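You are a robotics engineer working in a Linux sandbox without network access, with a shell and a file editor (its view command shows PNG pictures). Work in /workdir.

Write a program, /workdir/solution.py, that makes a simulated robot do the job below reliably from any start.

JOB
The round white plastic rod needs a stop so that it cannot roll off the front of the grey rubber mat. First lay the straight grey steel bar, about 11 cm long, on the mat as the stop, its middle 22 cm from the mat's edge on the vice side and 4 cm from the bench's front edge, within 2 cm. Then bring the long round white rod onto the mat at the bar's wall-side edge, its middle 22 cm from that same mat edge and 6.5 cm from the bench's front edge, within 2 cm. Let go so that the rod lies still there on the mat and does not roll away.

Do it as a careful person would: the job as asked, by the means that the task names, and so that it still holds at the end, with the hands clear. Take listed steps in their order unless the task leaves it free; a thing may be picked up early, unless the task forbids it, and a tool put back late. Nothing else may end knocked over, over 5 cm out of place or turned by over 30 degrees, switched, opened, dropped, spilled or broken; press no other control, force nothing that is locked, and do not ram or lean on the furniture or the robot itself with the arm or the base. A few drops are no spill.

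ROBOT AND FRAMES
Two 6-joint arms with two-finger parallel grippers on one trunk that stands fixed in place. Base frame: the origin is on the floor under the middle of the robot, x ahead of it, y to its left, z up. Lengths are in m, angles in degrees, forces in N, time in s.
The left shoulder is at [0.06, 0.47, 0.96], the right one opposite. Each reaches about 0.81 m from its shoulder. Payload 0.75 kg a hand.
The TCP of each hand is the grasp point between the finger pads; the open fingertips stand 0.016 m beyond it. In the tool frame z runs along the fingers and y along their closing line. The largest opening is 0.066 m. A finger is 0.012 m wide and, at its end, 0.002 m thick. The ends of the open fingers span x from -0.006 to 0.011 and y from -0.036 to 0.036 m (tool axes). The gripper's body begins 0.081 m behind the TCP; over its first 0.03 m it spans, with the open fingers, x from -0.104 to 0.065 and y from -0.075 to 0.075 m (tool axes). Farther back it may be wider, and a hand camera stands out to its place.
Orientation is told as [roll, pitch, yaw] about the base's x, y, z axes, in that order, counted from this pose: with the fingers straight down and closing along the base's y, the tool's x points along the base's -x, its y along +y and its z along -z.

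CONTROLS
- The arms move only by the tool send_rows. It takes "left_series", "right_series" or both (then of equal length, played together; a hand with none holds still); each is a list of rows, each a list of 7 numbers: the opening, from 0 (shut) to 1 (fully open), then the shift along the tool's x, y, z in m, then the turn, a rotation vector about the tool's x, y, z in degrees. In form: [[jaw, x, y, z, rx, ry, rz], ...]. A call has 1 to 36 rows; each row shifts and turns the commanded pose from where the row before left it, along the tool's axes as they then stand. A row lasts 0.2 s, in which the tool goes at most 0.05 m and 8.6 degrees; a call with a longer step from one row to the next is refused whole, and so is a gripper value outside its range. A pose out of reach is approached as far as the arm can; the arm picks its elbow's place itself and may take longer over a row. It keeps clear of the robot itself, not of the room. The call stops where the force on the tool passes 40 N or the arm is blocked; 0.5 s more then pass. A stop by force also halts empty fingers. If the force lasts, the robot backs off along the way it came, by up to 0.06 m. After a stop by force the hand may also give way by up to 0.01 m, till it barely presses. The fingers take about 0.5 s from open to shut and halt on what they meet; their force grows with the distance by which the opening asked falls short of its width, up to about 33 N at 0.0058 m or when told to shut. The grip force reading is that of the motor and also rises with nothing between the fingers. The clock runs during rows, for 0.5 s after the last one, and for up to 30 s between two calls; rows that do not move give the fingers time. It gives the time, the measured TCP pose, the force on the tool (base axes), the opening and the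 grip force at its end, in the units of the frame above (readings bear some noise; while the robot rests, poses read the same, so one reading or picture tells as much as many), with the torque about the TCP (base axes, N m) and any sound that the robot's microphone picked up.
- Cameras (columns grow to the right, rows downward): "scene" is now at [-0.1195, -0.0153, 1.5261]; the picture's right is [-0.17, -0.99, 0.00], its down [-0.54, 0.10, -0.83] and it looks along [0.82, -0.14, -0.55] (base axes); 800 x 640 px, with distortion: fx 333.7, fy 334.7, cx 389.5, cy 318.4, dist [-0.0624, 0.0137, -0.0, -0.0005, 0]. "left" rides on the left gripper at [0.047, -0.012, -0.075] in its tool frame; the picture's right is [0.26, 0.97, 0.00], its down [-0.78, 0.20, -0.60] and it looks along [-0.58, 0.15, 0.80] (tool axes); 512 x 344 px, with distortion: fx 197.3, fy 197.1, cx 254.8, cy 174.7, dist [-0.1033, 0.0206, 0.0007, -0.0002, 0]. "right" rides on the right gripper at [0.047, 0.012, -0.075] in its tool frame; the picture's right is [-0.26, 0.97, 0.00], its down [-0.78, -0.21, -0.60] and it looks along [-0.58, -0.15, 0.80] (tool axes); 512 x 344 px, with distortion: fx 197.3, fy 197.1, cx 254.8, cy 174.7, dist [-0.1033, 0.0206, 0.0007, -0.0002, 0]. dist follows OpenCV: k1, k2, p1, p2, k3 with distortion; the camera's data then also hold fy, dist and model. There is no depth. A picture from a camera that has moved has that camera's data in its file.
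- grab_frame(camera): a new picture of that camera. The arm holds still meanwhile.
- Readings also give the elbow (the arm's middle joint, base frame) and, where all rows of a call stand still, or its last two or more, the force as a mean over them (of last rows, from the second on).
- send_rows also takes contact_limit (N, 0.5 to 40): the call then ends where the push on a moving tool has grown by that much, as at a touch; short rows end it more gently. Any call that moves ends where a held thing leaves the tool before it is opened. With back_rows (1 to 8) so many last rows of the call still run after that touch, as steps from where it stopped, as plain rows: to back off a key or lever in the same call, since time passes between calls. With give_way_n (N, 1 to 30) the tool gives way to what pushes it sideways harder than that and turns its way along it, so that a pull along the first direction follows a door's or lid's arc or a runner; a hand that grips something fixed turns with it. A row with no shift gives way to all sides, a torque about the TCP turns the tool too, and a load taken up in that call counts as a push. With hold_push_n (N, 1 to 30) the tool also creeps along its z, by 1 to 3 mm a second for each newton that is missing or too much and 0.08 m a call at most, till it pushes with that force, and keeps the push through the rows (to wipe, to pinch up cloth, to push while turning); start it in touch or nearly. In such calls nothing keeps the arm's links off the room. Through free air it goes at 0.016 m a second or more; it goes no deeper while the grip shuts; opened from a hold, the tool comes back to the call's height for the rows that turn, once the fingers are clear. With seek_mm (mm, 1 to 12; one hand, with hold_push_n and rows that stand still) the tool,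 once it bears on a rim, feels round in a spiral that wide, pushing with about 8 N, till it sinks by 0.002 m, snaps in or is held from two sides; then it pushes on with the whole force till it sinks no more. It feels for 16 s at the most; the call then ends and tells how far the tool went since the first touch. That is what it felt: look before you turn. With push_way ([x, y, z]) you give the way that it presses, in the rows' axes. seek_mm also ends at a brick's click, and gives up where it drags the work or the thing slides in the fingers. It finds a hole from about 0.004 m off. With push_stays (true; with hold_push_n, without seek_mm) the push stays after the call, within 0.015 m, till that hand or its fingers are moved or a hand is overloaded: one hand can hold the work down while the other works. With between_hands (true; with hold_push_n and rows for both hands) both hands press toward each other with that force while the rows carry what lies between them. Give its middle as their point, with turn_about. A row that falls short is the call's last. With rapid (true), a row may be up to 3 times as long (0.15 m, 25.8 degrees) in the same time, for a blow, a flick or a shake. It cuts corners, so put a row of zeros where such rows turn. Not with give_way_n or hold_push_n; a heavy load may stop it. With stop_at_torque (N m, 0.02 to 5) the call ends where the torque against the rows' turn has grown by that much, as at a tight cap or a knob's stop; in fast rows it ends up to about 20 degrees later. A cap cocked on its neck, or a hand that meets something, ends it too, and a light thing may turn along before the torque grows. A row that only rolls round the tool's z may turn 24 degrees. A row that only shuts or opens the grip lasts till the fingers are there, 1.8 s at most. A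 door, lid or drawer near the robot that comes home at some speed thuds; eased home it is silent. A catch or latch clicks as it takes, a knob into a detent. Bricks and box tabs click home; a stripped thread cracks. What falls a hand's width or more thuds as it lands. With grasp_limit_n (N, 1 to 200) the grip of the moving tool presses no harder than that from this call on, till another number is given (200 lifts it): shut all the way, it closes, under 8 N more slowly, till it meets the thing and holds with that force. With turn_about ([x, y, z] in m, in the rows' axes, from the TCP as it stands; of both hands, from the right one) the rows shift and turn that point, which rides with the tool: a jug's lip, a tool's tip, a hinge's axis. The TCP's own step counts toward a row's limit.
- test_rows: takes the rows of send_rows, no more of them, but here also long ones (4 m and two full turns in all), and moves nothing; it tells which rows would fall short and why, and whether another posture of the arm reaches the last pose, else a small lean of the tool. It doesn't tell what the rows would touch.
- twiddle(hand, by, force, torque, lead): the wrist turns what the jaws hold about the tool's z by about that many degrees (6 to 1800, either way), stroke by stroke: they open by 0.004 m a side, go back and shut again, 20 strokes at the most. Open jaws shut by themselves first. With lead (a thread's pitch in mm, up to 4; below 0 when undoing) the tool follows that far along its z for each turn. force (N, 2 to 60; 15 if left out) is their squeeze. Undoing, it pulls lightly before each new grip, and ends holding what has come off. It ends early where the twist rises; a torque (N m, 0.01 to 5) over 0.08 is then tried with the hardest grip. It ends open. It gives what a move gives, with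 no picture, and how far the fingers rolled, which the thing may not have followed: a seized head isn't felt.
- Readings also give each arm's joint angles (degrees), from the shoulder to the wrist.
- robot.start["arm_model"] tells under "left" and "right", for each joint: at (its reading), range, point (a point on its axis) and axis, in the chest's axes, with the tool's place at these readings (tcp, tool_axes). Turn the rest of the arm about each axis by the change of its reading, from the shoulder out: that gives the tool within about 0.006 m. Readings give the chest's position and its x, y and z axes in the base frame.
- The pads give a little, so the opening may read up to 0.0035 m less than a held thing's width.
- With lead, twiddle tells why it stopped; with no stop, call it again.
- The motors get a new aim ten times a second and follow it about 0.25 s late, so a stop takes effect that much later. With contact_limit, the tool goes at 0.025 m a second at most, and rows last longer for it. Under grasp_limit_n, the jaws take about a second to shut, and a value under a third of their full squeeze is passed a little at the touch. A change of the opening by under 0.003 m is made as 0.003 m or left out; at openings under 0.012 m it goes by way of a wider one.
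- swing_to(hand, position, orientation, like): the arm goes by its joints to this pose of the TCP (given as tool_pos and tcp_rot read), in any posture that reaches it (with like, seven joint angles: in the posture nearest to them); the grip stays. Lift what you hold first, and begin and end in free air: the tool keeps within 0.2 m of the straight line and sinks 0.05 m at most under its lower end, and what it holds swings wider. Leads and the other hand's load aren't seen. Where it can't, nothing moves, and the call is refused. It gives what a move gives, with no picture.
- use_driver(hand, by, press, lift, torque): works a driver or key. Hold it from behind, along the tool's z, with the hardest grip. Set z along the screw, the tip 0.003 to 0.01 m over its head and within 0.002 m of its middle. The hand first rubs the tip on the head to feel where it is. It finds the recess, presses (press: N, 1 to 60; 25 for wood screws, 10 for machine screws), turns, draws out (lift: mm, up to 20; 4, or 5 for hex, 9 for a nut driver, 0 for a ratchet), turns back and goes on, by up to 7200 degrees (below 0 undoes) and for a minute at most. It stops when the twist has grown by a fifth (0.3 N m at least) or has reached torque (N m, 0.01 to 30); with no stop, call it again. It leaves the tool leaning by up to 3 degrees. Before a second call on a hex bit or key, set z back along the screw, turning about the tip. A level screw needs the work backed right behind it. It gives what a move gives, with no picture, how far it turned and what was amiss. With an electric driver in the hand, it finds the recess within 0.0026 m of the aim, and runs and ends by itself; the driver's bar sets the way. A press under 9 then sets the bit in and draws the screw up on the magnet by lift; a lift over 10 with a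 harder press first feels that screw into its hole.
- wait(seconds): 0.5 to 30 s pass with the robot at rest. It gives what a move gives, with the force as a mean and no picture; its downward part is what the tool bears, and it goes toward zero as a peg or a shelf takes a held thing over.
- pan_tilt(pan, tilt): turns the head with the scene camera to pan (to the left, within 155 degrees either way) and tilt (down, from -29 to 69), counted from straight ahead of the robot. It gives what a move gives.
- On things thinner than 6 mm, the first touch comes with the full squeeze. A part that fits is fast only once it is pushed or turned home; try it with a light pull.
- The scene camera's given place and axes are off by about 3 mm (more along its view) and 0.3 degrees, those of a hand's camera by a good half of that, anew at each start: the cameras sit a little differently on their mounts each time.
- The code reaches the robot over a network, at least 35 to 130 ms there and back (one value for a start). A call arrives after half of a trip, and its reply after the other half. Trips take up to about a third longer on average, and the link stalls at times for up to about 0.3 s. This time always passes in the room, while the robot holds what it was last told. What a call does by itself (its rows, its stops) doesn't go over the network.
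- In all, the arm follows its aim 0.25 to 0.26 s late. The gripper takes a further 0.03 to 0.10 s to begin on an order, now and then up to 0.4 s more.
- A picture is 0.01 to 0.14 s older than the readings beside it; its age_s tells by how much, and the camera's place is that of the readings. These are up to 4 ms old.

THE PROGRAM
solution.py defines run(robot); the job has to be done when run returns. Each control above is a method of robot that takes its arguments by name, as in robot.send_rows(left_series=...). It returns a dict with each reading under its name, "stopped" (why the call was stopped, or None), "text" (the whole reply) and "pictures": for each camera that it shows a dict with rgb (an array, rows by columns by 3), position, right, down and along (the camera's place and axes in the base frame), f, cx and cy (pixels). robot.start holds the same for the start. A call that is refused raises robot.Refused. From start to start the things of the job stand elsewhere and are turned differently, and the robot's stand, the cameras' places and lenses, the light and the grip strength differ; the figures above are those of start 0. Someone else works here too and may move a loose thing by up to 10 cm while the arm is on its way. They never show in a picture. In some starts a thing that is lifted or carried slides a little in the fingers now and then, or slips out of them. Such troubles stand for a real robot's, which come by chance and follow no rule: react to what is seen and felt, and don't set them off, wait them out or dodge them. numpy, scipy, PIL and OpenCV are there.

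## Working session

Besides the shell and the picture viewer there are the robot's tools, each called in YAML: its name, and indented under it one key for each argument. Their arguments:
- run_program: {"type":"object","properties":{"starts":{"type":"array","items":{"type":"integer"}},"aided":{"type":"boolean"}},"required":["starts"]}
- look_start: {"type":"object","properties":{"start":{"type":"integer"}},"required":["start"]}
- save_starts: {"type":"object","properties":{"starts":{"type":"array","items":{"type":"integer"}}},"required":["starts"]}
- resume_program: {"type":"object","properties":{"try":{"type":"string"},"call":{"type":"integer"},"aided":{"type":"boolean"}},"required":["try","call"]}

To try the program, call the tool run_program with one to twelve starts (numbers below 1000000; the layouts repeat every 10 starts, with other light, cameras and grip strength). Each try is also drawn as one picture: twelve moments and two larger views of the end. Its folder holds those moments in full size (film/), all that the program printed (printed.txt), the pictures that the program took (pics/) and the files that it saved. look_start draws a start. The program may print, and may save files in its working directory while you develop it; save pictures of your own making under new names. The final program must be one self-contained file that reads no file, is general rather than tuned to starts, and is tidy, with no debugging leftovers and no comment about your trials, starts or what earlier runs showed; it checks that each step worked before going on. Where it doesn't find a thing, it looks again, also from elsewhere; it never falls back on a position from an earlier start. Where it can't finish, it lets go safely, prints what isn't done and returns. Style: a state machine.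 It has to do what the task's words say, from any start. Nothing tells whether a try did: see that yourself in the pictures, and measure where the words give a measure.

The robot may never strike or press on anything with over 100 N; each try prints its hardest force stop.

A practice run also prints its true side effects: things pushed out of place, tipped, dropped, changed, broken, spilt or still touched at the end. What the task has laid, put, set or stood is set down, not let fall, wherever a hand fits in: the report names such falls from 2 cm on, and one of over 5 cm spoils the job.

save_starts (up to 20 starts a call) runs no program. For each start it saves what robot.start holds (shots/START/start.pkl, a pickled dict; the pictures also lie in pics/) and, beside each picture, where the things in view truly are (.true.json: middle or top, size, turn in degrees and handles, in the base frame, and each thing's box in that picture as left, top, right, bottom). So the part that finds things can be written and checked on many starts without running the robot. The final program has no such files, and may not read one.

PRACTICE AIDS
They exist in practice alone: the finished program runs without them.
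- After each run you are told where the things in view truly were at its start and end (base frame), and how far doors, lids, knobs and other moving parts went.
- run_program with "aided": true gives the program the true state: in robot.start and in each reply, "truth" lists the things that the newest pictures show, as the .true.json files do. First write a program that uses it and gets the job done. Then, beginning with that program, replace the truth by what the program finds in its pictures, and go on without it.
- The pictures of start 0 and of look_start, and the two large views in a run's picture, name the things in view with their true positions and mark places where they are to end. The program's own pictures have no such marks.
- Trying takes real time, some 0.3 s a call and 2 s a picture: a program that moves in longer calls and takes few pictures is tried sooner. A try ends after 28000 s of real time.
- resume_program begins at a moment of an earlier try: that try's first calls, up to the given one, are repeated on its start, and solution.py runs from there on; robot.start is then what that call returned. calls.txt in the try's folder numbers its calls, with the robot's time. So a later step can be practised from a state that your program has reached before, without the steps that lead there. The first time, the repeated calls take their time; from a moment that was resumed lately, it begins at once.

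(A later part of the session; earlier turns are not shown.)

```bash
cd /workdir && ls && wc -l src/*.py && cat src/a_head.py src/b_fit.py
```

```text
dev
pics
runs
shots
solution.py
src
start0
   82 src/a_head.py
  161 src/b_fit.py
  184 src/c_scene.py
  240 src/d_arm.py
  117 src/e_plan.py
  348 src/f_job.py
 1132 total
"""Lay the steel bar on the rubber mat as a stop, then lay the white rod behind it.

The head camera finds the bench's front edge, the mat, the vice and the two things. A hand camera
guides each grasp and the rod's last millimetres. Where no arm reaches both a thing and its goal,
one arm lays the thing on the mat midway and the other arm takes it from there.

Bench coordinates: u runs from the front edge to the wall, v from the mat's edge to the vice.
"""
from dataclasses import dataclass, replace
from enum import Enum, auto

import cv2
import numpy as np
from scipy.spatial.transform import Rotation

BENCH_Z = 0.880
MAT_Z = 0.888
UP = np.array([0.0, 0.0, 1.0])


@dataclass(frozen=True)
class Thing:
    name: str
    length: float
    width: float
    height: float
    goal: tuple


BAR = Thing("steel bar", 0.115, 0.025, 0.019, (0.040, -0.218))
ROD = Thing("white rod", 0.152, 0.008, 0.008, (0.065, -0.218))

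# The gripper, in tool axes.
FULL_OPENING = 0.066
TIP = 0.016
FINGER_WEDGE = np.array([(-0.006, 0, TIP), (0.006, 0, TIP), (-0.006, 0.002, TIP), (0.006, 0.002, TIP),
                         (-0.021, 0, -0.055), (0.021, 0, -0.055), (-0.021, 0.033, -0.055), (0.021, 0.033, -0.055)])
FINGER_ROOT = np.array([(x, y, z) for x, z in ((0.015, -0.033), (0.025, -0.041), (0.028, -0.066), (-0.020, -0.066))
                        for y in (0.002, 0.040)] + [(0.028, 0.075, -0.066), (-0.020, 0.075, -0.066)])
HAND_BODY = np.array([(x, y, z) for x in (-0.030, 0.030) for y in (-0.075, 0.075) for z in (-0.079, -0.125)])
HAND_CAMERA = np.array([(x, y, z) for x in (0.030, 0.065) for y in (-0.028, 0.028) for z in (-0.062, -0.111)])
HAND_BRACKET = np.array([(x, y, z) for x in (-0.104, 0.0) for y in (-0.028, 0.028) for z in (-0.081, -0.150)])


def heading(angle):
    """Level unit vector at this angle from the base's x."""
    return np.stack([np.cos(angle), np.sin(angle), np.zeros_like(angle)], -1)


def line_turn(angle):
    """The smallest turn that does to a line what a turn by this angle does."""
    return (angle + np.pi / 2) % np.pi - np.pi / 2


def turn_about_up(angle):
    return Rotation.from_rotvec(UP * angle).as_matrix()


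def box_corners(low, high):
    return np.array([(x, y, z) for x in (low[0], high[0]) for y in (low[1], high[1]) for z in (low[2], high[2])])


@dataclass(frozen=True)
class Place:
    """Where a thing is: its middle, the angle of its length, and how well a picture bears that out."""
    middle: np.ndarray
    angle: float
    score: float = 0.0

    @property
    def axis(self):
        return heading(self.angle)

    @property
    def across(self):
        return heading(self.angle + np.pi / 2)

    def corners(self, thing):
        half = np.array([thing.length, thing.width, thing.height]) / 2
        return self.middle + box_corners(-half, half) @ turn_about_up(self.angle).T


# ---------------------------------------------------------------- pictures

class View:
    """One picture with its camera, and the parts of it that are hidden."""

    def __init__(self, picture):
        self.rgb = picture["rgb"].astype(np.float32)
        self.position = np.array(picture["position"], np.float32)
        self.axes = np.array([picture["right"], picture["down"], picture["along"]], np.float32)
        self.lens = [float(picture["f"]), float(picture.get("fy", picture["f"])),
                     float(picture["cx"]), float(picture["cy"])]
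        self.dist = [float(k) for k in picture.get("dist", np.zeros(5))]
        self.clear = np.zeros(self.rgb.shape[:2], np.float32)
        self.clear[3:-3, 3:-3] = 1

    def project(self, points):
        """Pixels of base-frame points; points beside or behind the camera fall far outside."""
        seen = (np.asarray(points, np.float32) - self.position).reshape(-1, 3) @ self.axes.T
        depth = np.maximum(seen[:, 2], 0.45 * np.hypot(seen[:, 0], seen[:, 1]) + 1e-6)
        x, y = seen[:, 0] / depth, seen[:, 1] / depth
        k1, k2, p1, p2, k3 = self.dist
        fx, fy, cx, cy = self.lens
        r2 = x * x + y * y
        gain = 1 + r2 * (k1 + r2 * (k2 + r2 * k3))
        pixels = np.stack([fx * (x * gain + 2 * p1 * x * y + p2 * (r2 + 2 * x * x)) + cx,
                           fy * (y * gain + 2 * p2 * x * y + p1 * (r2 + 2 * y * y)) + cy], -1)
        return pixels.reshape(np.shape(points)[:-1] + (2,))

    def sample(self, image, points):
        """Values of an image at a two-dimensional array of base-frame points."""
        return cv2.remap(image, self.project(points), None, cv2.INTER_LINEAR)

    def hide(self, corners, margin):
        """Mark what lies behind a convex solid as hidden, with a margin in pixels."""
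        share = np.linspace(0, 1, 6)[:, None, None, None]
        points = (corners[:, None] * share + corners[None] * (1 - share)).reshape(-1, 3)
        hull = cv2.convexHull(np.round(self.project(points)).astype(np.int32))
        cv2.fillConvexPoly(self.clear, hull, 0)
        if margin:
            cv2.polylines(self.clear, [hull], True, 0, 2 * margin)


# How far a fit may stray in rise, pitch and roll.
LYING = (0.0005, 0.005, 0.005)
HELD = (0.002, 0.03, 0.01)
FROM_HAND = (0.004, 0.06, 0.06)


class Outline:
    """Fits the outline of the bar or the rod to the edges in a view.

    A guess is (along, across, turn, rise, pitch, roll), counted from an expected place. The last three
    take up the error of the camera's given pose and the tilt of a thing that is held.
    """
    SAMPLES = 14
    BATCH = 4000

    def __init__(self, view, thing, expected, slack):
        self.view, self.thing, self.expected, self.slack = view, thing, expected, np.array(slack)
        around = expected.middle + np.mgrid[-0.08:0.08:15j, -0.08:0.08:15j, 0:1].reshape(3, 1, -1).T
        shown = view.sample(view.clear, around)[:, 0] > 0.5
        level = max(np.median(view.sample(view.rgb, around)[shown]), 40) if shown.any() else 128
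        red, green, blue = np.moveaxis(view.rgb / np.float32(level), -1, 0)
        self.channels = [blue] if thing is ROD else [(red + green + blue) / 3, 1.5 * (red - blue)]
        self.maps = {}

    def gradients(self, blur):
        """The rod is whiter than all around it, so its edges have a sign. The bar mirrors, so its have none."""
        if blur not in self.maps:
            smooth = [cv2.GaussianBlur(channel, (0, 0), blur) for channel in self.channels]
            gain = 2.5 * np.hypot(blur, 0.9) / 8
            slopes = [(cv2.Sobel(s, -1, 1, 0, scale=gain), cv2.Sobel(s, -1, 0, 1, scale=gain)) for s in smooth]
            if self.thing is ROD:
                layers = [*slopes[0], np.zeros_like(smooth[0])]
            else:
                layers = [sum(s[i] * s[j] for s in slopes) for i, j in ((0, 0), (0, 1), (1, 1))]
            self.maps[blur] = np.dstack(layers + [self.view.clear])
        return self.maps[blur]

    def frames(self, guesses):
        place = self.expected
        middle = place.middle + guesses[:, [0, 1, 3]] @ np.array([place.axis, place.across, UP])
        angles = np.column_stack([place.angle + guesses[:, 2], guesses[:, 4], guesses[:, 5]])
        return middle, np.moveaxis(Rotation.from_euler("ZYX", angles).as_matrix(), -1, 0)

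    def edges(self, guesses):
        """Each edge as (start, end, weight), running clockwise around the thing as the camera sees it."""
        middle, (along, across, up) = self.frames(guesses)
        sight = self.view.position - middle
        half_length = along * self.thing.length / 2
        if self.thing is ROD:
            across = np.cross(sight, along)
            across /= np.linalg.norm(across, axis=1, keepdims=True)
            top = middle
        else:
            top = middle + up * self.thing.height / 2
        half_width = across * self.thing.width / 2
        ring = [top + a * half_length + b * half_width for a, b in ((-1, 1), (1, 1), (1, -1), (-1, -1))]
        edges = []
        for i, outward in enumerate((across, along, -across, -along)):
            start, end = ring[i], ring[(i + 1) % 4]
            weight = np.full(len(guesses), 0.4 if i % 2 else 1.0)
            if self.thing is BAR:
                ray = self.view.position - (start + end) / 2
                facing = np.clip(4 * np.sum(ray * outward, 1) / np.linalg.norm(ray, axis=1) - 0.3, 0, 1)
                drop = up * self.thing.height
                edges.append((start - drop, end - drop, weight * facing / 2))
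                weight = weight * (1 - facing / 2)
            edges.append((start, end, weight))
        return [edge for edge in edges if edge[2].any()]

    def evidence(self, guesses, blur):
        """Up to 1 where a clear edge lies all along the outline, below 0 where there is none; and the share in view."""
        share = np.linspace(0.06, 0.94, self.SAMPLES, dtype=np.float32)[:, None]
        total = shown = 0
        for start, end, weight in self.edges(guesses):
            steps = share if np.linalg.norm(end[0] - start[0]) > 0.05 else share[3:-2:4]
            start, end = start.astype(np.float32)[:, None], end.astype(np.float32)[:, None]
            pixels = self.view.project(start + (end - start) * steps)
            tangent = np.gradient(pixels, axis=1)
            tangent /= np.hypot(tangent[..., 0], tangent[..., 1])[..., None] + 1e-6
            nx, ny = -tangent[..., 1], tangent[..., 0]
            a, b, c, clear = np.moveaxis(cv2.remap(self.gradients(blur), pixels, None, cv2.INTER_LINEAR), -1, 0)
            if self.thing is ROD:
                contrast = np.maximum(a * nx + b * ny, 0)
            else:
                contrast = np.sqrt(np.maximum(a * nx * nx + 2 * b * nx * ny + c * ny * ny, 0))
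            total = total + weight * np.mean(clear * (contrast - 0.08) / (contrast + 0.08), 1)
            shown = shown + weight * np.mean(clear, 1)
        return total / 2.8, shown / 2.8

    def merit(self, guesses, blur):
        parts = [self.evidence(guesses[i:i + self.BATCH], blur)[0] for i in range(0, len(guesses), self.BATCH)]
        return np.concatenate(parts) - 0.01 * np.sum((guesses[:, 3:] / self.slack) ** 2, 1)

    def fit(self, along, across, turn):
        """The best place within these ranges of the expected one."""
        pixel = np.linalg.norm(self.view.position - self.expected.middle) / self.view.lens[0]
        coarse = float(np.clip(0.002 / pixel, 0.8, 2.5))
        step = np.array([0.004, 0.002, 0.004 / self.thing.length])
        ranges = [np.arange(-np.ceil(r / s), np.ceil(r / s) + 1) * s for r, s in zip((along, across, turn), step)]
        grid = np.stack(np.meshgrid(*ranges, [0], [0], [0], indexing="ij"), -1).reshape(-1, 6)
        merit = self.merit(grid, coarse)
        random = np.random.default_rng(0)
        results = []
        for _ in range(3):
            seed = grid[np.argmax(merit)]
            merit[np.all(np.abs(grid[:, :3] - seed[:3]) <= 2.5 * step, 1)] = -np.inf
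            guess, spread = seed, np.diag(np.r_[step, 0.6 * self.slack] ** 2)
            for blur in [coarse] * 3 + [0.8] * 9:
                guesses = guess + random.standard_normal((300, 6)) @ np.linalg.cholesky(spread).T
                best = guesses[np.argsort(-self.merit(guesses, blur))[:30]]
                spread = 0.25 * spread + 0.75 * (best - guess).T @ (best - guess) / len(best)
                guess = best.mean(0)
            results.append((self.merit(guess[None], 0.8)[0], guess))
        score, guess = max(results, key=lambda result: result[0])
        score /= max(self.evidence(guess[None], 0.8)[1][0], 0.4)
        self.guess = guess
        return Place(self.frames(guess[None])[0][0], self.expected.angle + guess[2], float(score))
```

```bash
cd /workdir && cat src/c_scene.py src/d_arm.py
```

```text
# ---------------------------------------------------------------- the bench

@dataclass(frozen=True)
class Bench:
    """The corner where the mat's edge meets the front edge, the angle of u, and v of the vice's foot."""
    corner: np.ndarray
    angle: float
    vice: float = np.inf

    def point(self, u, v, z):
        return self.corner + np.stack(np.broadcast_arrays(u, v, z), -1) @ turn_about_up(self.angle).T

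    def coordinates(self, points):
        return (points - self.corner) @ turn_about_up(self.angle)

    def surface(self, point):
        return MAT_Z if self.coordinates(point)[1] < 0 else BENCH_Z

    def place(self, thing, u, v):
        """The thing lying here, parallel to the front edge."""
        return Place(self.point(u, v, (MAT_Z if v < 0 else BENCH_Z) + thing.height / 2), self.angle + np.pi / 2)

    def obstacles(self):
        """Boxes in bench coordinates: the vice's jaws, body and foot, and the tools farther back on the bench."""
        v = min(self.vice, 2.0)
        return np.array([[(-0.150, v + 0.030, 0.0), (0.020, v + 0.170, 1.005)],
                         [(-0.045, v + 0.070, 0.0), (0.010, v + 0.125, 1.042)],
                         [(0.020, v + 0.050, 0.0), (0.170, v + 0.150, 1.005)],
                         [(0.010, v + 0.018, 0.0), (0.130, v + 0.180, 0.910)],
                         [(0.112, -0.500, 0.0), (0.240, -0.100, 0.920)],
                         [(0.130, -0.180, 0.0), (0.240, -0.050, 0.950)],
                         [(0.150, -0.050, 0.0), (0.240, 0.050, 0.942)],
                         [(0.238, 0.150, 0.0), (0.400, 0.300, 1.090)]])


def plan_view(view, bench, us, vs, z):
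    """The picture redrawn from above, rows along u and columns along v, as logarithms of its colours."""
    points = bench.point(us[:, None], vs[None], z)
    return np.log(view.sample(view.rgb, points) + 15), view.sample(view.clear, points) > 0.5


def warmth(photo):
    return photo[..., 0] - photo[..., 2]


def box_means(image, cell):
    """A function that gives, for every cell, the image's mean over a box placed relative to that cell."""
    def mean(u0, u1, v0, v1):
        rows, columns = max(round((u1 - u0) / cell), 1), max(round((v1 - v0) / cell), 1)
        blurred = cv2.blur(image, (columns, rows), anchor=(0, 0))
        return np.roll(blurred, (-round(u0 / cell), -round(v0 / cell)), (0, 1))
    return mean


def rough_bench(view):
    """The one spot with warm wood to its left, even grey mat to its right and darkness in front."""
    cell = 0.004
    us, vs = np.arange(0.05, 0.95, cell), np.arange(-1.1, 1.1, cell)
    wood, mat = (0.0, 0.10, 0.0, 0.16), (0.0, 0.08, -0.30, 0.0)
    found = []
    for angle in np.radians([-12, -6, 0, 6, 12]):
        frame = Bench(np.zeros(3), angle)
        photo, shown = plan_view(view, frame, us, vs, BENCH_Z)
        light, warm = box_means(photo.mean(-1), cell), box_means(warmth(photo), cell)
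        mottle = np.sqrt(np.maximum(box_means(warmth(photo) ** 2, cell)(*mat) - warm(*mat) ** 2, 0))
        signs = [warm(*wood) - warm(*mat) - 2 * mottle,
                 light(0.0, 0.02, 0.0, 0.16) - light(-0.02, 0.0, 0.0, 0.16),
                 light(0.01, 0.04, -0.30, 0.0) - light(-0.03, 0.0, -0.30, 0.0),
                 box_means(shown.astype(np.float32), cell)(-0.04, 0.10, -0.30, 0.16) > 0.9]
        score = np.prod(np.maximum(signs, 0), 0)
        row, column = np.unravel_index(np.argmax(score), score.shape)
        found.append((score[row, column], Bench(frame.point(us[row], vs[column], 0.0), angle)))
    score, bench = max(found, key=lambda item: item[0])
    return bench if score > 0.02 else None


def steepest_rise(profiles, positions):
    """Where each column of profiles rises most steeply."""
    return positions[np.argmax(cv2.Sobel(cv2.GaussianBlur(profiles, (1, 0), 1.5), -1, 0, 1, ksize=1), 0)]


def find_bench(view):
    bench = rough_bench(view)
    if bench is None:
        return None
    near = np.arange(-0.025, 0.025, 0.001)
    wooden = np.mean([warmth(colour) for colour in surface_colours(view, bench)])

    vs = np.arange(-1.0, 0.9, 0.005)
    photo, shown = plan_view(view, bench, near, vs, BENCH_Z)
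    light = photo.mean(-1)
    usable = shown.all(0) & (warmth(photo)[-12:].mean(0) > wooden) & (light[-12:].mean(0) - light[:12].mean(0) > 0.5)
    if usable.sum() < 20:
        return None
    front = np.column_stack([vs, steepest_rise(light, near)])[usable].astype(np.float32)
    dv, du, v, u = cv2.fitLine(front, cv2.DIST_WELSCH, 0.002, 1e-5, 1e-5).ravel().astype(float)
    bench = Bench(bench.point(u - v * du / dv, 0.0, 0.0), bench.angle - np.arctan(du / dv))

    edge_z = BENCH_Z if bench.coordinates(view.position)[1] > 0 else MAT_Z
    photo, shown = plan_view(view, bench, np.arange(0.01, 0.12, 0.002), near, edge_z)
    usable = shown.all(1) & (warmth(photo)[:, -8:].mean(1) > wooden) & (warmth(photo)[:, :8].mean(1) < wooden)
    if usable.sum() < 15:
        return None
    side = np.median(steepest_rise(np.ascontiguousarray(warmth(photo).T), near)[usable])
    bench = replace(bench, corner=bench.point(0.0, side, 0.0))

    vs = np.arange(0.05, 0.50, 0.002)
    photo, _ = plan_view(view, bench, np.arange(0.02, 0.17, 0.002), vs, BENCH_Z)
    covered = np.mean(warmth(photo) > wooden, 0) < 0.25
    return replace(bench, vice=vs[np.argmax(covered)] if covered.any() else np.inf)


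def surface_colours(view, bench):
    """The colours of the bare wood and of the mat in this picture."""
    us = np.arange(0.01, 0.19, 0.004)
    return [np.median(plan_view(view, bench, us, vs, BENCH_Z)[0], (0, 1))
            for vs in (np.arange(0.01, 0.20, 0.004), np.arange(-0.45, -0.02, 0.004))]


def rod_score(blue, grey, cell):
    """How well a thin white line of the rod's length, lying along the rows among grey things, fits each cell."""
    half = ROD.length / 2
    blue, grey = box_means(blue, cell), box_means(grey, cell)
    beside = np.maximum(blue(-0.012, -0.008, 0, cell), blue(0.010, 0.014, 0, cell))
    ridge = box_means(np.clip((blue(-cell, 2 * cell, 0, cell) - beside) / 0.12, 0, 1), cell)
    beyond = (ridge(0, cell, half + 0.006, half + 0.036) + ridge(0, cell, -half - 0.036, -half - 0.006)) / 2
    calm = np.maximum(grey(-0.040, -0.010, -half, half), grey(0.010, 0.040, -half, half))
    return (ridge(0, cell, -half, half) - beyond) * calm ** 2


def bar_score(odd, grey, cell):
    """How well a grey strip of the bar's size, lying along the rows with bare surface around, fits each cell."""
    half = BAR.length / 2
    steel, odd = box_means(odd * grey, cell), box_means(odd, cell)
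    around = [(-0.040, -0.026, -half, half), (0.024, 0.038, -half, half),
              (-0.016, 0.016, half + 0.008, half + 0.028), (-0.016, 0.016, -half - 0.028, -half - 0.008)]
    return steel(-0.018, 0.018, -half, half) - np.mean([odd(*box) for box in around], 0)


def likely_places(view, bench, thing, count=3):
    """The few places between the vice and the middle of the mat that look most like the thing."""
    cell, size = 0.002, 440
    steps = (np.arange(size) - size / 2) * cell
    square = Bench(bench.point(0.10, -0.06, 0.0), bench.angle)
    photo, _ = plan_view(view, square, steps, steps, (BENCH_Z + MAT_Z + thing.height) / 2)
    u, v, _ = np.moveaxis(bench.coordinates(square.point(steps[:, None], steps[None], 0.0)), -1, 0)
    wood, mat = surface_colours(view, bench)
    change = photo - np.where(v[..., None] > 0, wood, mat)
    odd = np.clip((np.hypot(change.mean(-1), 1.3 * warmth(change)) - 0.08) / 0.12, 0, 1)
    light, warm = (photo - mat).mean(-1), warmth(photo - mat)
    grey = (np.abs(light) < 0.5) & (np.abs(warm - 0.18) < 0.3) & (np.abs((photo - mat)[..., 1] - light) < 0.06)
    allowed = (u > 0) & (u < 0.26) & (v > -0.40) & (v < min(bench.vice, 0.30))
    layers = np.dstack([photo[..., 2] if thing is ROD else odd, grey, allowed]).astype(np.float32)
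    found = []
    for turn in np.arange(-90, 90, 2.0):
        frame = replace(square, angle=bench.angle + np.radians(turn))
        turned = cv2.warpAffine(layers, cv2.getRotationMatrix2D((size / 2, size / 2), -turn, 1), (size, size))
        look, grey, allowed = cv2.split(turned)
        score = (rod_score if thing is ROD else bar_score)(look, grey, cell) * allowed
        for i, j in np.argwhere((score == cv2.dilate(score, np.ones((15, 31)))) & (score > 0.15)):
            point = frame.point(steps[i], steps[j], 0.0)
            point[2] = bench.surface(point) + thing.height / 2
            found.append(Place(point, frame.angle + np.pi / 2, score[i, j]))
    places = []
    for place in sorted(found, key=lambda place: -place.score):
        if len(places) < count and all(np.linalg.norm(place.middle - other.middle) > 0.05 for other in places):
            places.append(place)
    return places


def find_thing(view, bench, thing, behind=None):
    """The likely place whose outline fits best, or None. The bar may hide some of a rod that lies behind it."""
    likely = likely_places(view, bench, thing)
    if behind:
        view.hide(behind.corners(BAR), 0)
    found = []
    for guess in likely:
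        place = Outline(view, thing, guess, LYING).fit(0.012, 0.008, 0.08)
        if place.score > 0.35:
            found.append(replace(place, score=place.score + guess.score))
    best = max(found, key=lambda place: place.score, default=None)
    return best if best and best.score > (1.3 if thing is ROD else 0.95) else None


# ---------------------------------------------------------------- the arms

SIGN = {"left": 1, "right": -1}
FINGERS_DOWN = np.diag([-1.0, 1.0, -1.0])
WRIST_TO_TCP = 0.200
WRIST_REACH = 0.594
TRANSIT_Z = 1.110


class Setback(Exception):
    """A step did not work as it should."""


@dataclass(frozen=True)
class Pose:
    position: np.ndarray
    axes: np.ndarray

    @property
    def wrist(self):
        return self.position - WRIST_TO_TCP * self.axes[:, 2]

    def shifted(self, shift):
        return Pose(self.position + shift, self.axes)

    def at_height(self, z):
        return self.shifted(UP * (z - self.position[2]))

    def points(self, in_tool_axes):
        return self.position + in_tool_axes @ self.axes.T

    def offset_to(self, other):
        """Shift and rotation vector, in base axes."""
        return np.r_[other.position - self.position, cv2.Rodrigues(other.axes @ self.axes.T)[0].ravel()]

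    def line_to(self, other, shift, turn):
        """Evenly spaced poses up to the other one, no farther apart than this shift and turn."""
        offset = self.offset_to(other)
        count = int(max(np.linalg.norm(offset[:3]) / shift, np.linalg.norm(offset[3:]) / turn)) + 1
        return [Pose(self.position + offset[:3] * share, cv2.Rodrigues(offset[3:] * share)[0] @ self.axes)
                for share in np.arange(1, count + 1) / count]


class Rig:
    """The robot and its newest readings."""

    def __init__(self, robot):
        self.robot, self.reading = robot, robot.start

    def do(self, control, **arguments):
        try:
            self.reading = getattr(self.robot, control)(**arguments)
        except self.robot.Refused as refusal:
            raise Setback(f"{control} was refused: {refusal}") from None

    def view(self, camera):
        return View(self.robot.grab_frame(camera=camera)["pictures"][camera])


class Arm:
    """Moves one hand to within about a millimetre in spite of its soft, sticky joints.

    A joint starts to move only once its command leads it by some lag, which depends on the way it is to go.
    Every move adds that lag to the command, and corrects its estimate from where the joints came to rest.
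    """
    SLACK = np.radians([0.10, 0.22, 0.45, 0.30, 0.25, 0.12])
    STILL = np.radians([0.05, 0.06, 0.08, 0.15, 0.12, 0.15])

    def __init__(self, rig, side):
        self.rig, self.side = rig, side
        start = rig.reading
        model = start["arm_model"][side]
        chest = Pose(np.array(start["chest position"]), np.array(start["chest axes"]).T)
        self.real_joints = np.linalg.norm(model["axis"], axis=1) > 0.5
        self.model_angles = np.radians(model["at"])[self.real_joints]
        self.pivots = chest.points(np.array(model["point"])[self.real_joints])
        hinges = np.array(model["axis"])[self.real_joints] @ chest.axes.T
        self.hinges = hinges / np.linalg.norm(hinges, axis=1, keepdims=True)
        self.model_tool = Pose(chest.points(np.array(model["tcp"])),
                               Rotation.from_matrix(chest.axes @ np.array(model["tool_axes"]).T).as_matrix())
        self.shoulder = self.pivots[1]
        self.aim = self.pose
        self.jaw = 1.0
        self.parked = False
        self.learned = np.zeros((2, 6))

    def read(self, name):
        return self.rig.reading[f"{self.side}_{name}"]

    @property
    def pose(self):
        turn = Rotation.from_euler("xyz", self.read("tcp_rot"), degrees=True).as_matrix()
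        return Pose(np.array(self.read("tool_pos"), float), turn @ FINGERS_DOWN)

    @property
    def opening(self):
        return self.read("grip_width")

    def forward(self, angles):
        """The tool's pose at these joint angles, and its Jacobian."""
        turn, shift, pivots, hinges = np.eye(3), np.zeros(3), [], []
        for hinge, pivot, angle in zip(self.hinges, self.pivots, angles - self.model_angles):
            pivots.append(turn @ pivot + shift)
            hinges.append(turn @ hinge)
            joint = cv2.Rodrigues(hinge * angle)[0]
            turn, shift = turn @ joint, shift + turn @ (pivot - joint @ pivot)
        pose = Pose(turn @ self.model_tool.position + shift, turn @ self.model_tool.axes)
        return pose, np.hstack([np.cross(hinges, pose.position - np.array(pivots)), hinges]).T

    def angles_for(self, pose, near=None):
        angles = np.radians(self.read("joint angles"))[self.real_joints] if near is None else near
        for _ in range(40):
            reached, jacobian = self.forward(angles)
            error = reached.offset_to(pose)
            if np.abs(error).max() < 1e-5:
                break
            step = np.linalg.solve(jacobian.T @ jacobian + 1e-6 * np.eye(6), jacobian.T @ error)
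            angles = angles + step * min(1, 0.2 / np.abs(step).max())
        return angles

    def lag(self, angles, way):
        """How far each command has to lead its joint. The shoulder's sag and friction grow with the reach."""
        reach = np.linalg.norm((self.forward(angles)[0].position - self.shoulder)[:2])
        lag = way * self.SLACK + np.where(way > 0, *self.learned)
        lag[1] += np.radians(0.75 - 3.1 * reach + way[1] * 1.83 * reach)
        return lag

    def within_reach(self, pose):
        """The pose, drawn level toward the shoulder as far as needed."""
        arm = pose.wrist - self.shoulder
        excess = 1 - np.sqrt(WRIST_REACH ** 2 - arm[2] ** 2) / np.linalg.norm(arm[:2])
        return pose.shifted(-max(excess, 0) * arm * [1, 1, 0])

    def send(self, aims):
        rows = []
        for aim in aims:
            for step in self.aim.line_to(aim, 0.048, np.radians(8.3)):
                shift, turn = self.aim.offset_to(step).reshape(2, 3) @ self.aim.axes
                rows.append([self.jaw, *shift.tolist(), *np.degrees(turn).tolist()])
                self.aim = step
        for first in range(0, len(rows), 36):
            self.rig.do("send_rows", **{f"{self.side}_series": rows[first:first + 36]})
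            if self.rig.reading["stopped"]:
                self.aim = self.pose
                raise Setback(f"the {self.side} arm was stopped: {self.rig.reading['stopped']}")

    def move(self, goal, pace=0.025, free=True):
        """Go straight to the goal, by pace metres a row. Only a move through free air teaches the lags."""
        angles = self.angles_for(self.pose)
        lag = self.angles_for(self.aim) - angles
        way, aims = np.zeros(6), []
        for pose in self.pose.line_to(self.within_reach(goal), pace, np.radians(5)):
            target = self.angles_for(pose, angles)
            moving = np.abs(target - angles) > self.STILL
            way = np.where(moving, np.sign(target - angles), way)
            lag = np.where(moving, self.lag(target, way), lag)
            if not aims:
                aims.append(self.forward(angles + lag)[0])
            angles = np.where(moving, target, angles)
            aims.append(self.forward(angles + lag)[0])
        self.send(aims + aims[-1:])
        if free:
            reached = self.angles_for(self.pose)
            surprise = angles + lag - reached - self.lag(reached, way)
            self.learned += np.clip(surprise, -0.012, 0.012) * [way > 0, way < 0]

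    def settle(self, goal, pace=0.012, tolerance=0.0012):
        """Move, then correct until the hand is within the tolerance or will get no nearer."""
        goal = self.within_reach(goal)
        for _ in range(4):
            self.move(goal, pace)
            error = self.pose.offset_to(goal) * [1, 1, 0.5, 0.08, 0.08, 0.08]
            if np.linalg.norm(error) < tolerance:
                return
        if np.linalg.norm(error) > tolerance + 0.006:
            raise Setback(f"the {self.side} hand does not get to its place")

    def lower_to_touch(self, lowest):
        """Step straight down toward this pose until the hand rests on something."""
        step = 0.003
        for z in np.arange(self.pose.position[2] - step, lowest.position[2], -step):
            self.move(lowest.at_height(z), free=False)
            if self.pose.position[2] - z > 0.0035:
                return
        raise Setback("the hand found nothing to rest on")

    def touch_down(self, pose):
        """Come down on a pose whose true height is known to about a centimetre."""
        self.settle(pose.shifted(0.013 * UP))
        self.lower_to_touch(pose.shifted(-0.020 * UP))
        if self.pose.position[2] > pose.position[2] + 0.012:
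            raise Setback("the hand does not come down to the surface")

    def set_opening(self, opening):
        self.jaw = float(np.clip(opening / FULL_OPENING, 0, 1))
        self.send([self.aim] * 2)

    def ease_opening(self, opening):
        """Change the opening slowly, so that what a finger pushes gains no speed."""
        count = int(abs(opening - self.jaw * FULL_OPENING) / 0.0032) or 1
        jaws = np.linspace(self.jaw, opening / FULL_OPENING, count + 1)[1:].tolist()
        self.rig.do("send_rows", **{f"{self.side}_series": [[jaw] + [0.0] * 6 for jaw in jaws]})
        self.jaw = jaws[-1]

    def park(self):
        """Rise and go out of the head camera's way. The last swing makes the command known exactly."""
        if self.parked:
            return
        if self.pose.position[2] < TRANSIT_Z - 0.02:
            self.move(self.pose.at_height(TRANSIT_Z))
        yaw = -90.0 * SIGN[self.side]
        park = Pose(self.shoulder + (0.22, 0.0, 0.18), turn_about_up(np.radians(yaw)) @ FINGERS_DOWN)
        self.jaw = 1.0
        self.move(park, pace=0.04)
        self.rig.do("swing_to", hand=self.side, position=park.position.tolist(), orientation=[0.0, 0.0, yaw])
        self.aim = self.pose if self.rig.reading["stopped"] else park
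        self.parked = True

    def holds(self, thing):
        return self.jaw == 0 and -0.0045 < self.opening - thing.width < 0.004

    def held_corners(self, thing, lean):
        """A box around wherever along its length a held thing may be."""
        half = np.array([0.8 * thing.length, thing.width / 2, thing.height / 2 + 0.002])
        level = Rotation.from_euler("Y", lean).apply(box_corners(-half, half))
        return self.pose.points(level + (0, 0, TIP - thing.height / 2))

    def view(self, camera=None):
        """A picture, by default of the hand's own camera, with the fingers hidden."""
        view = self.rig.view(camera or self.side)
        for part in finger_parts(FINGER_WEDGE, self.opening) + finger_parts(FINGER_ROOT, self.opening):
            view.hide(self.pose.points(part), 1 if camera else 4)
        return view


def finger_parts(part, opening):
    """This part of both fingers, in tool axes."""
    return [(part + (0, opening / 2, 0)) * (1, side, 1) for side in (1, -1)]
```

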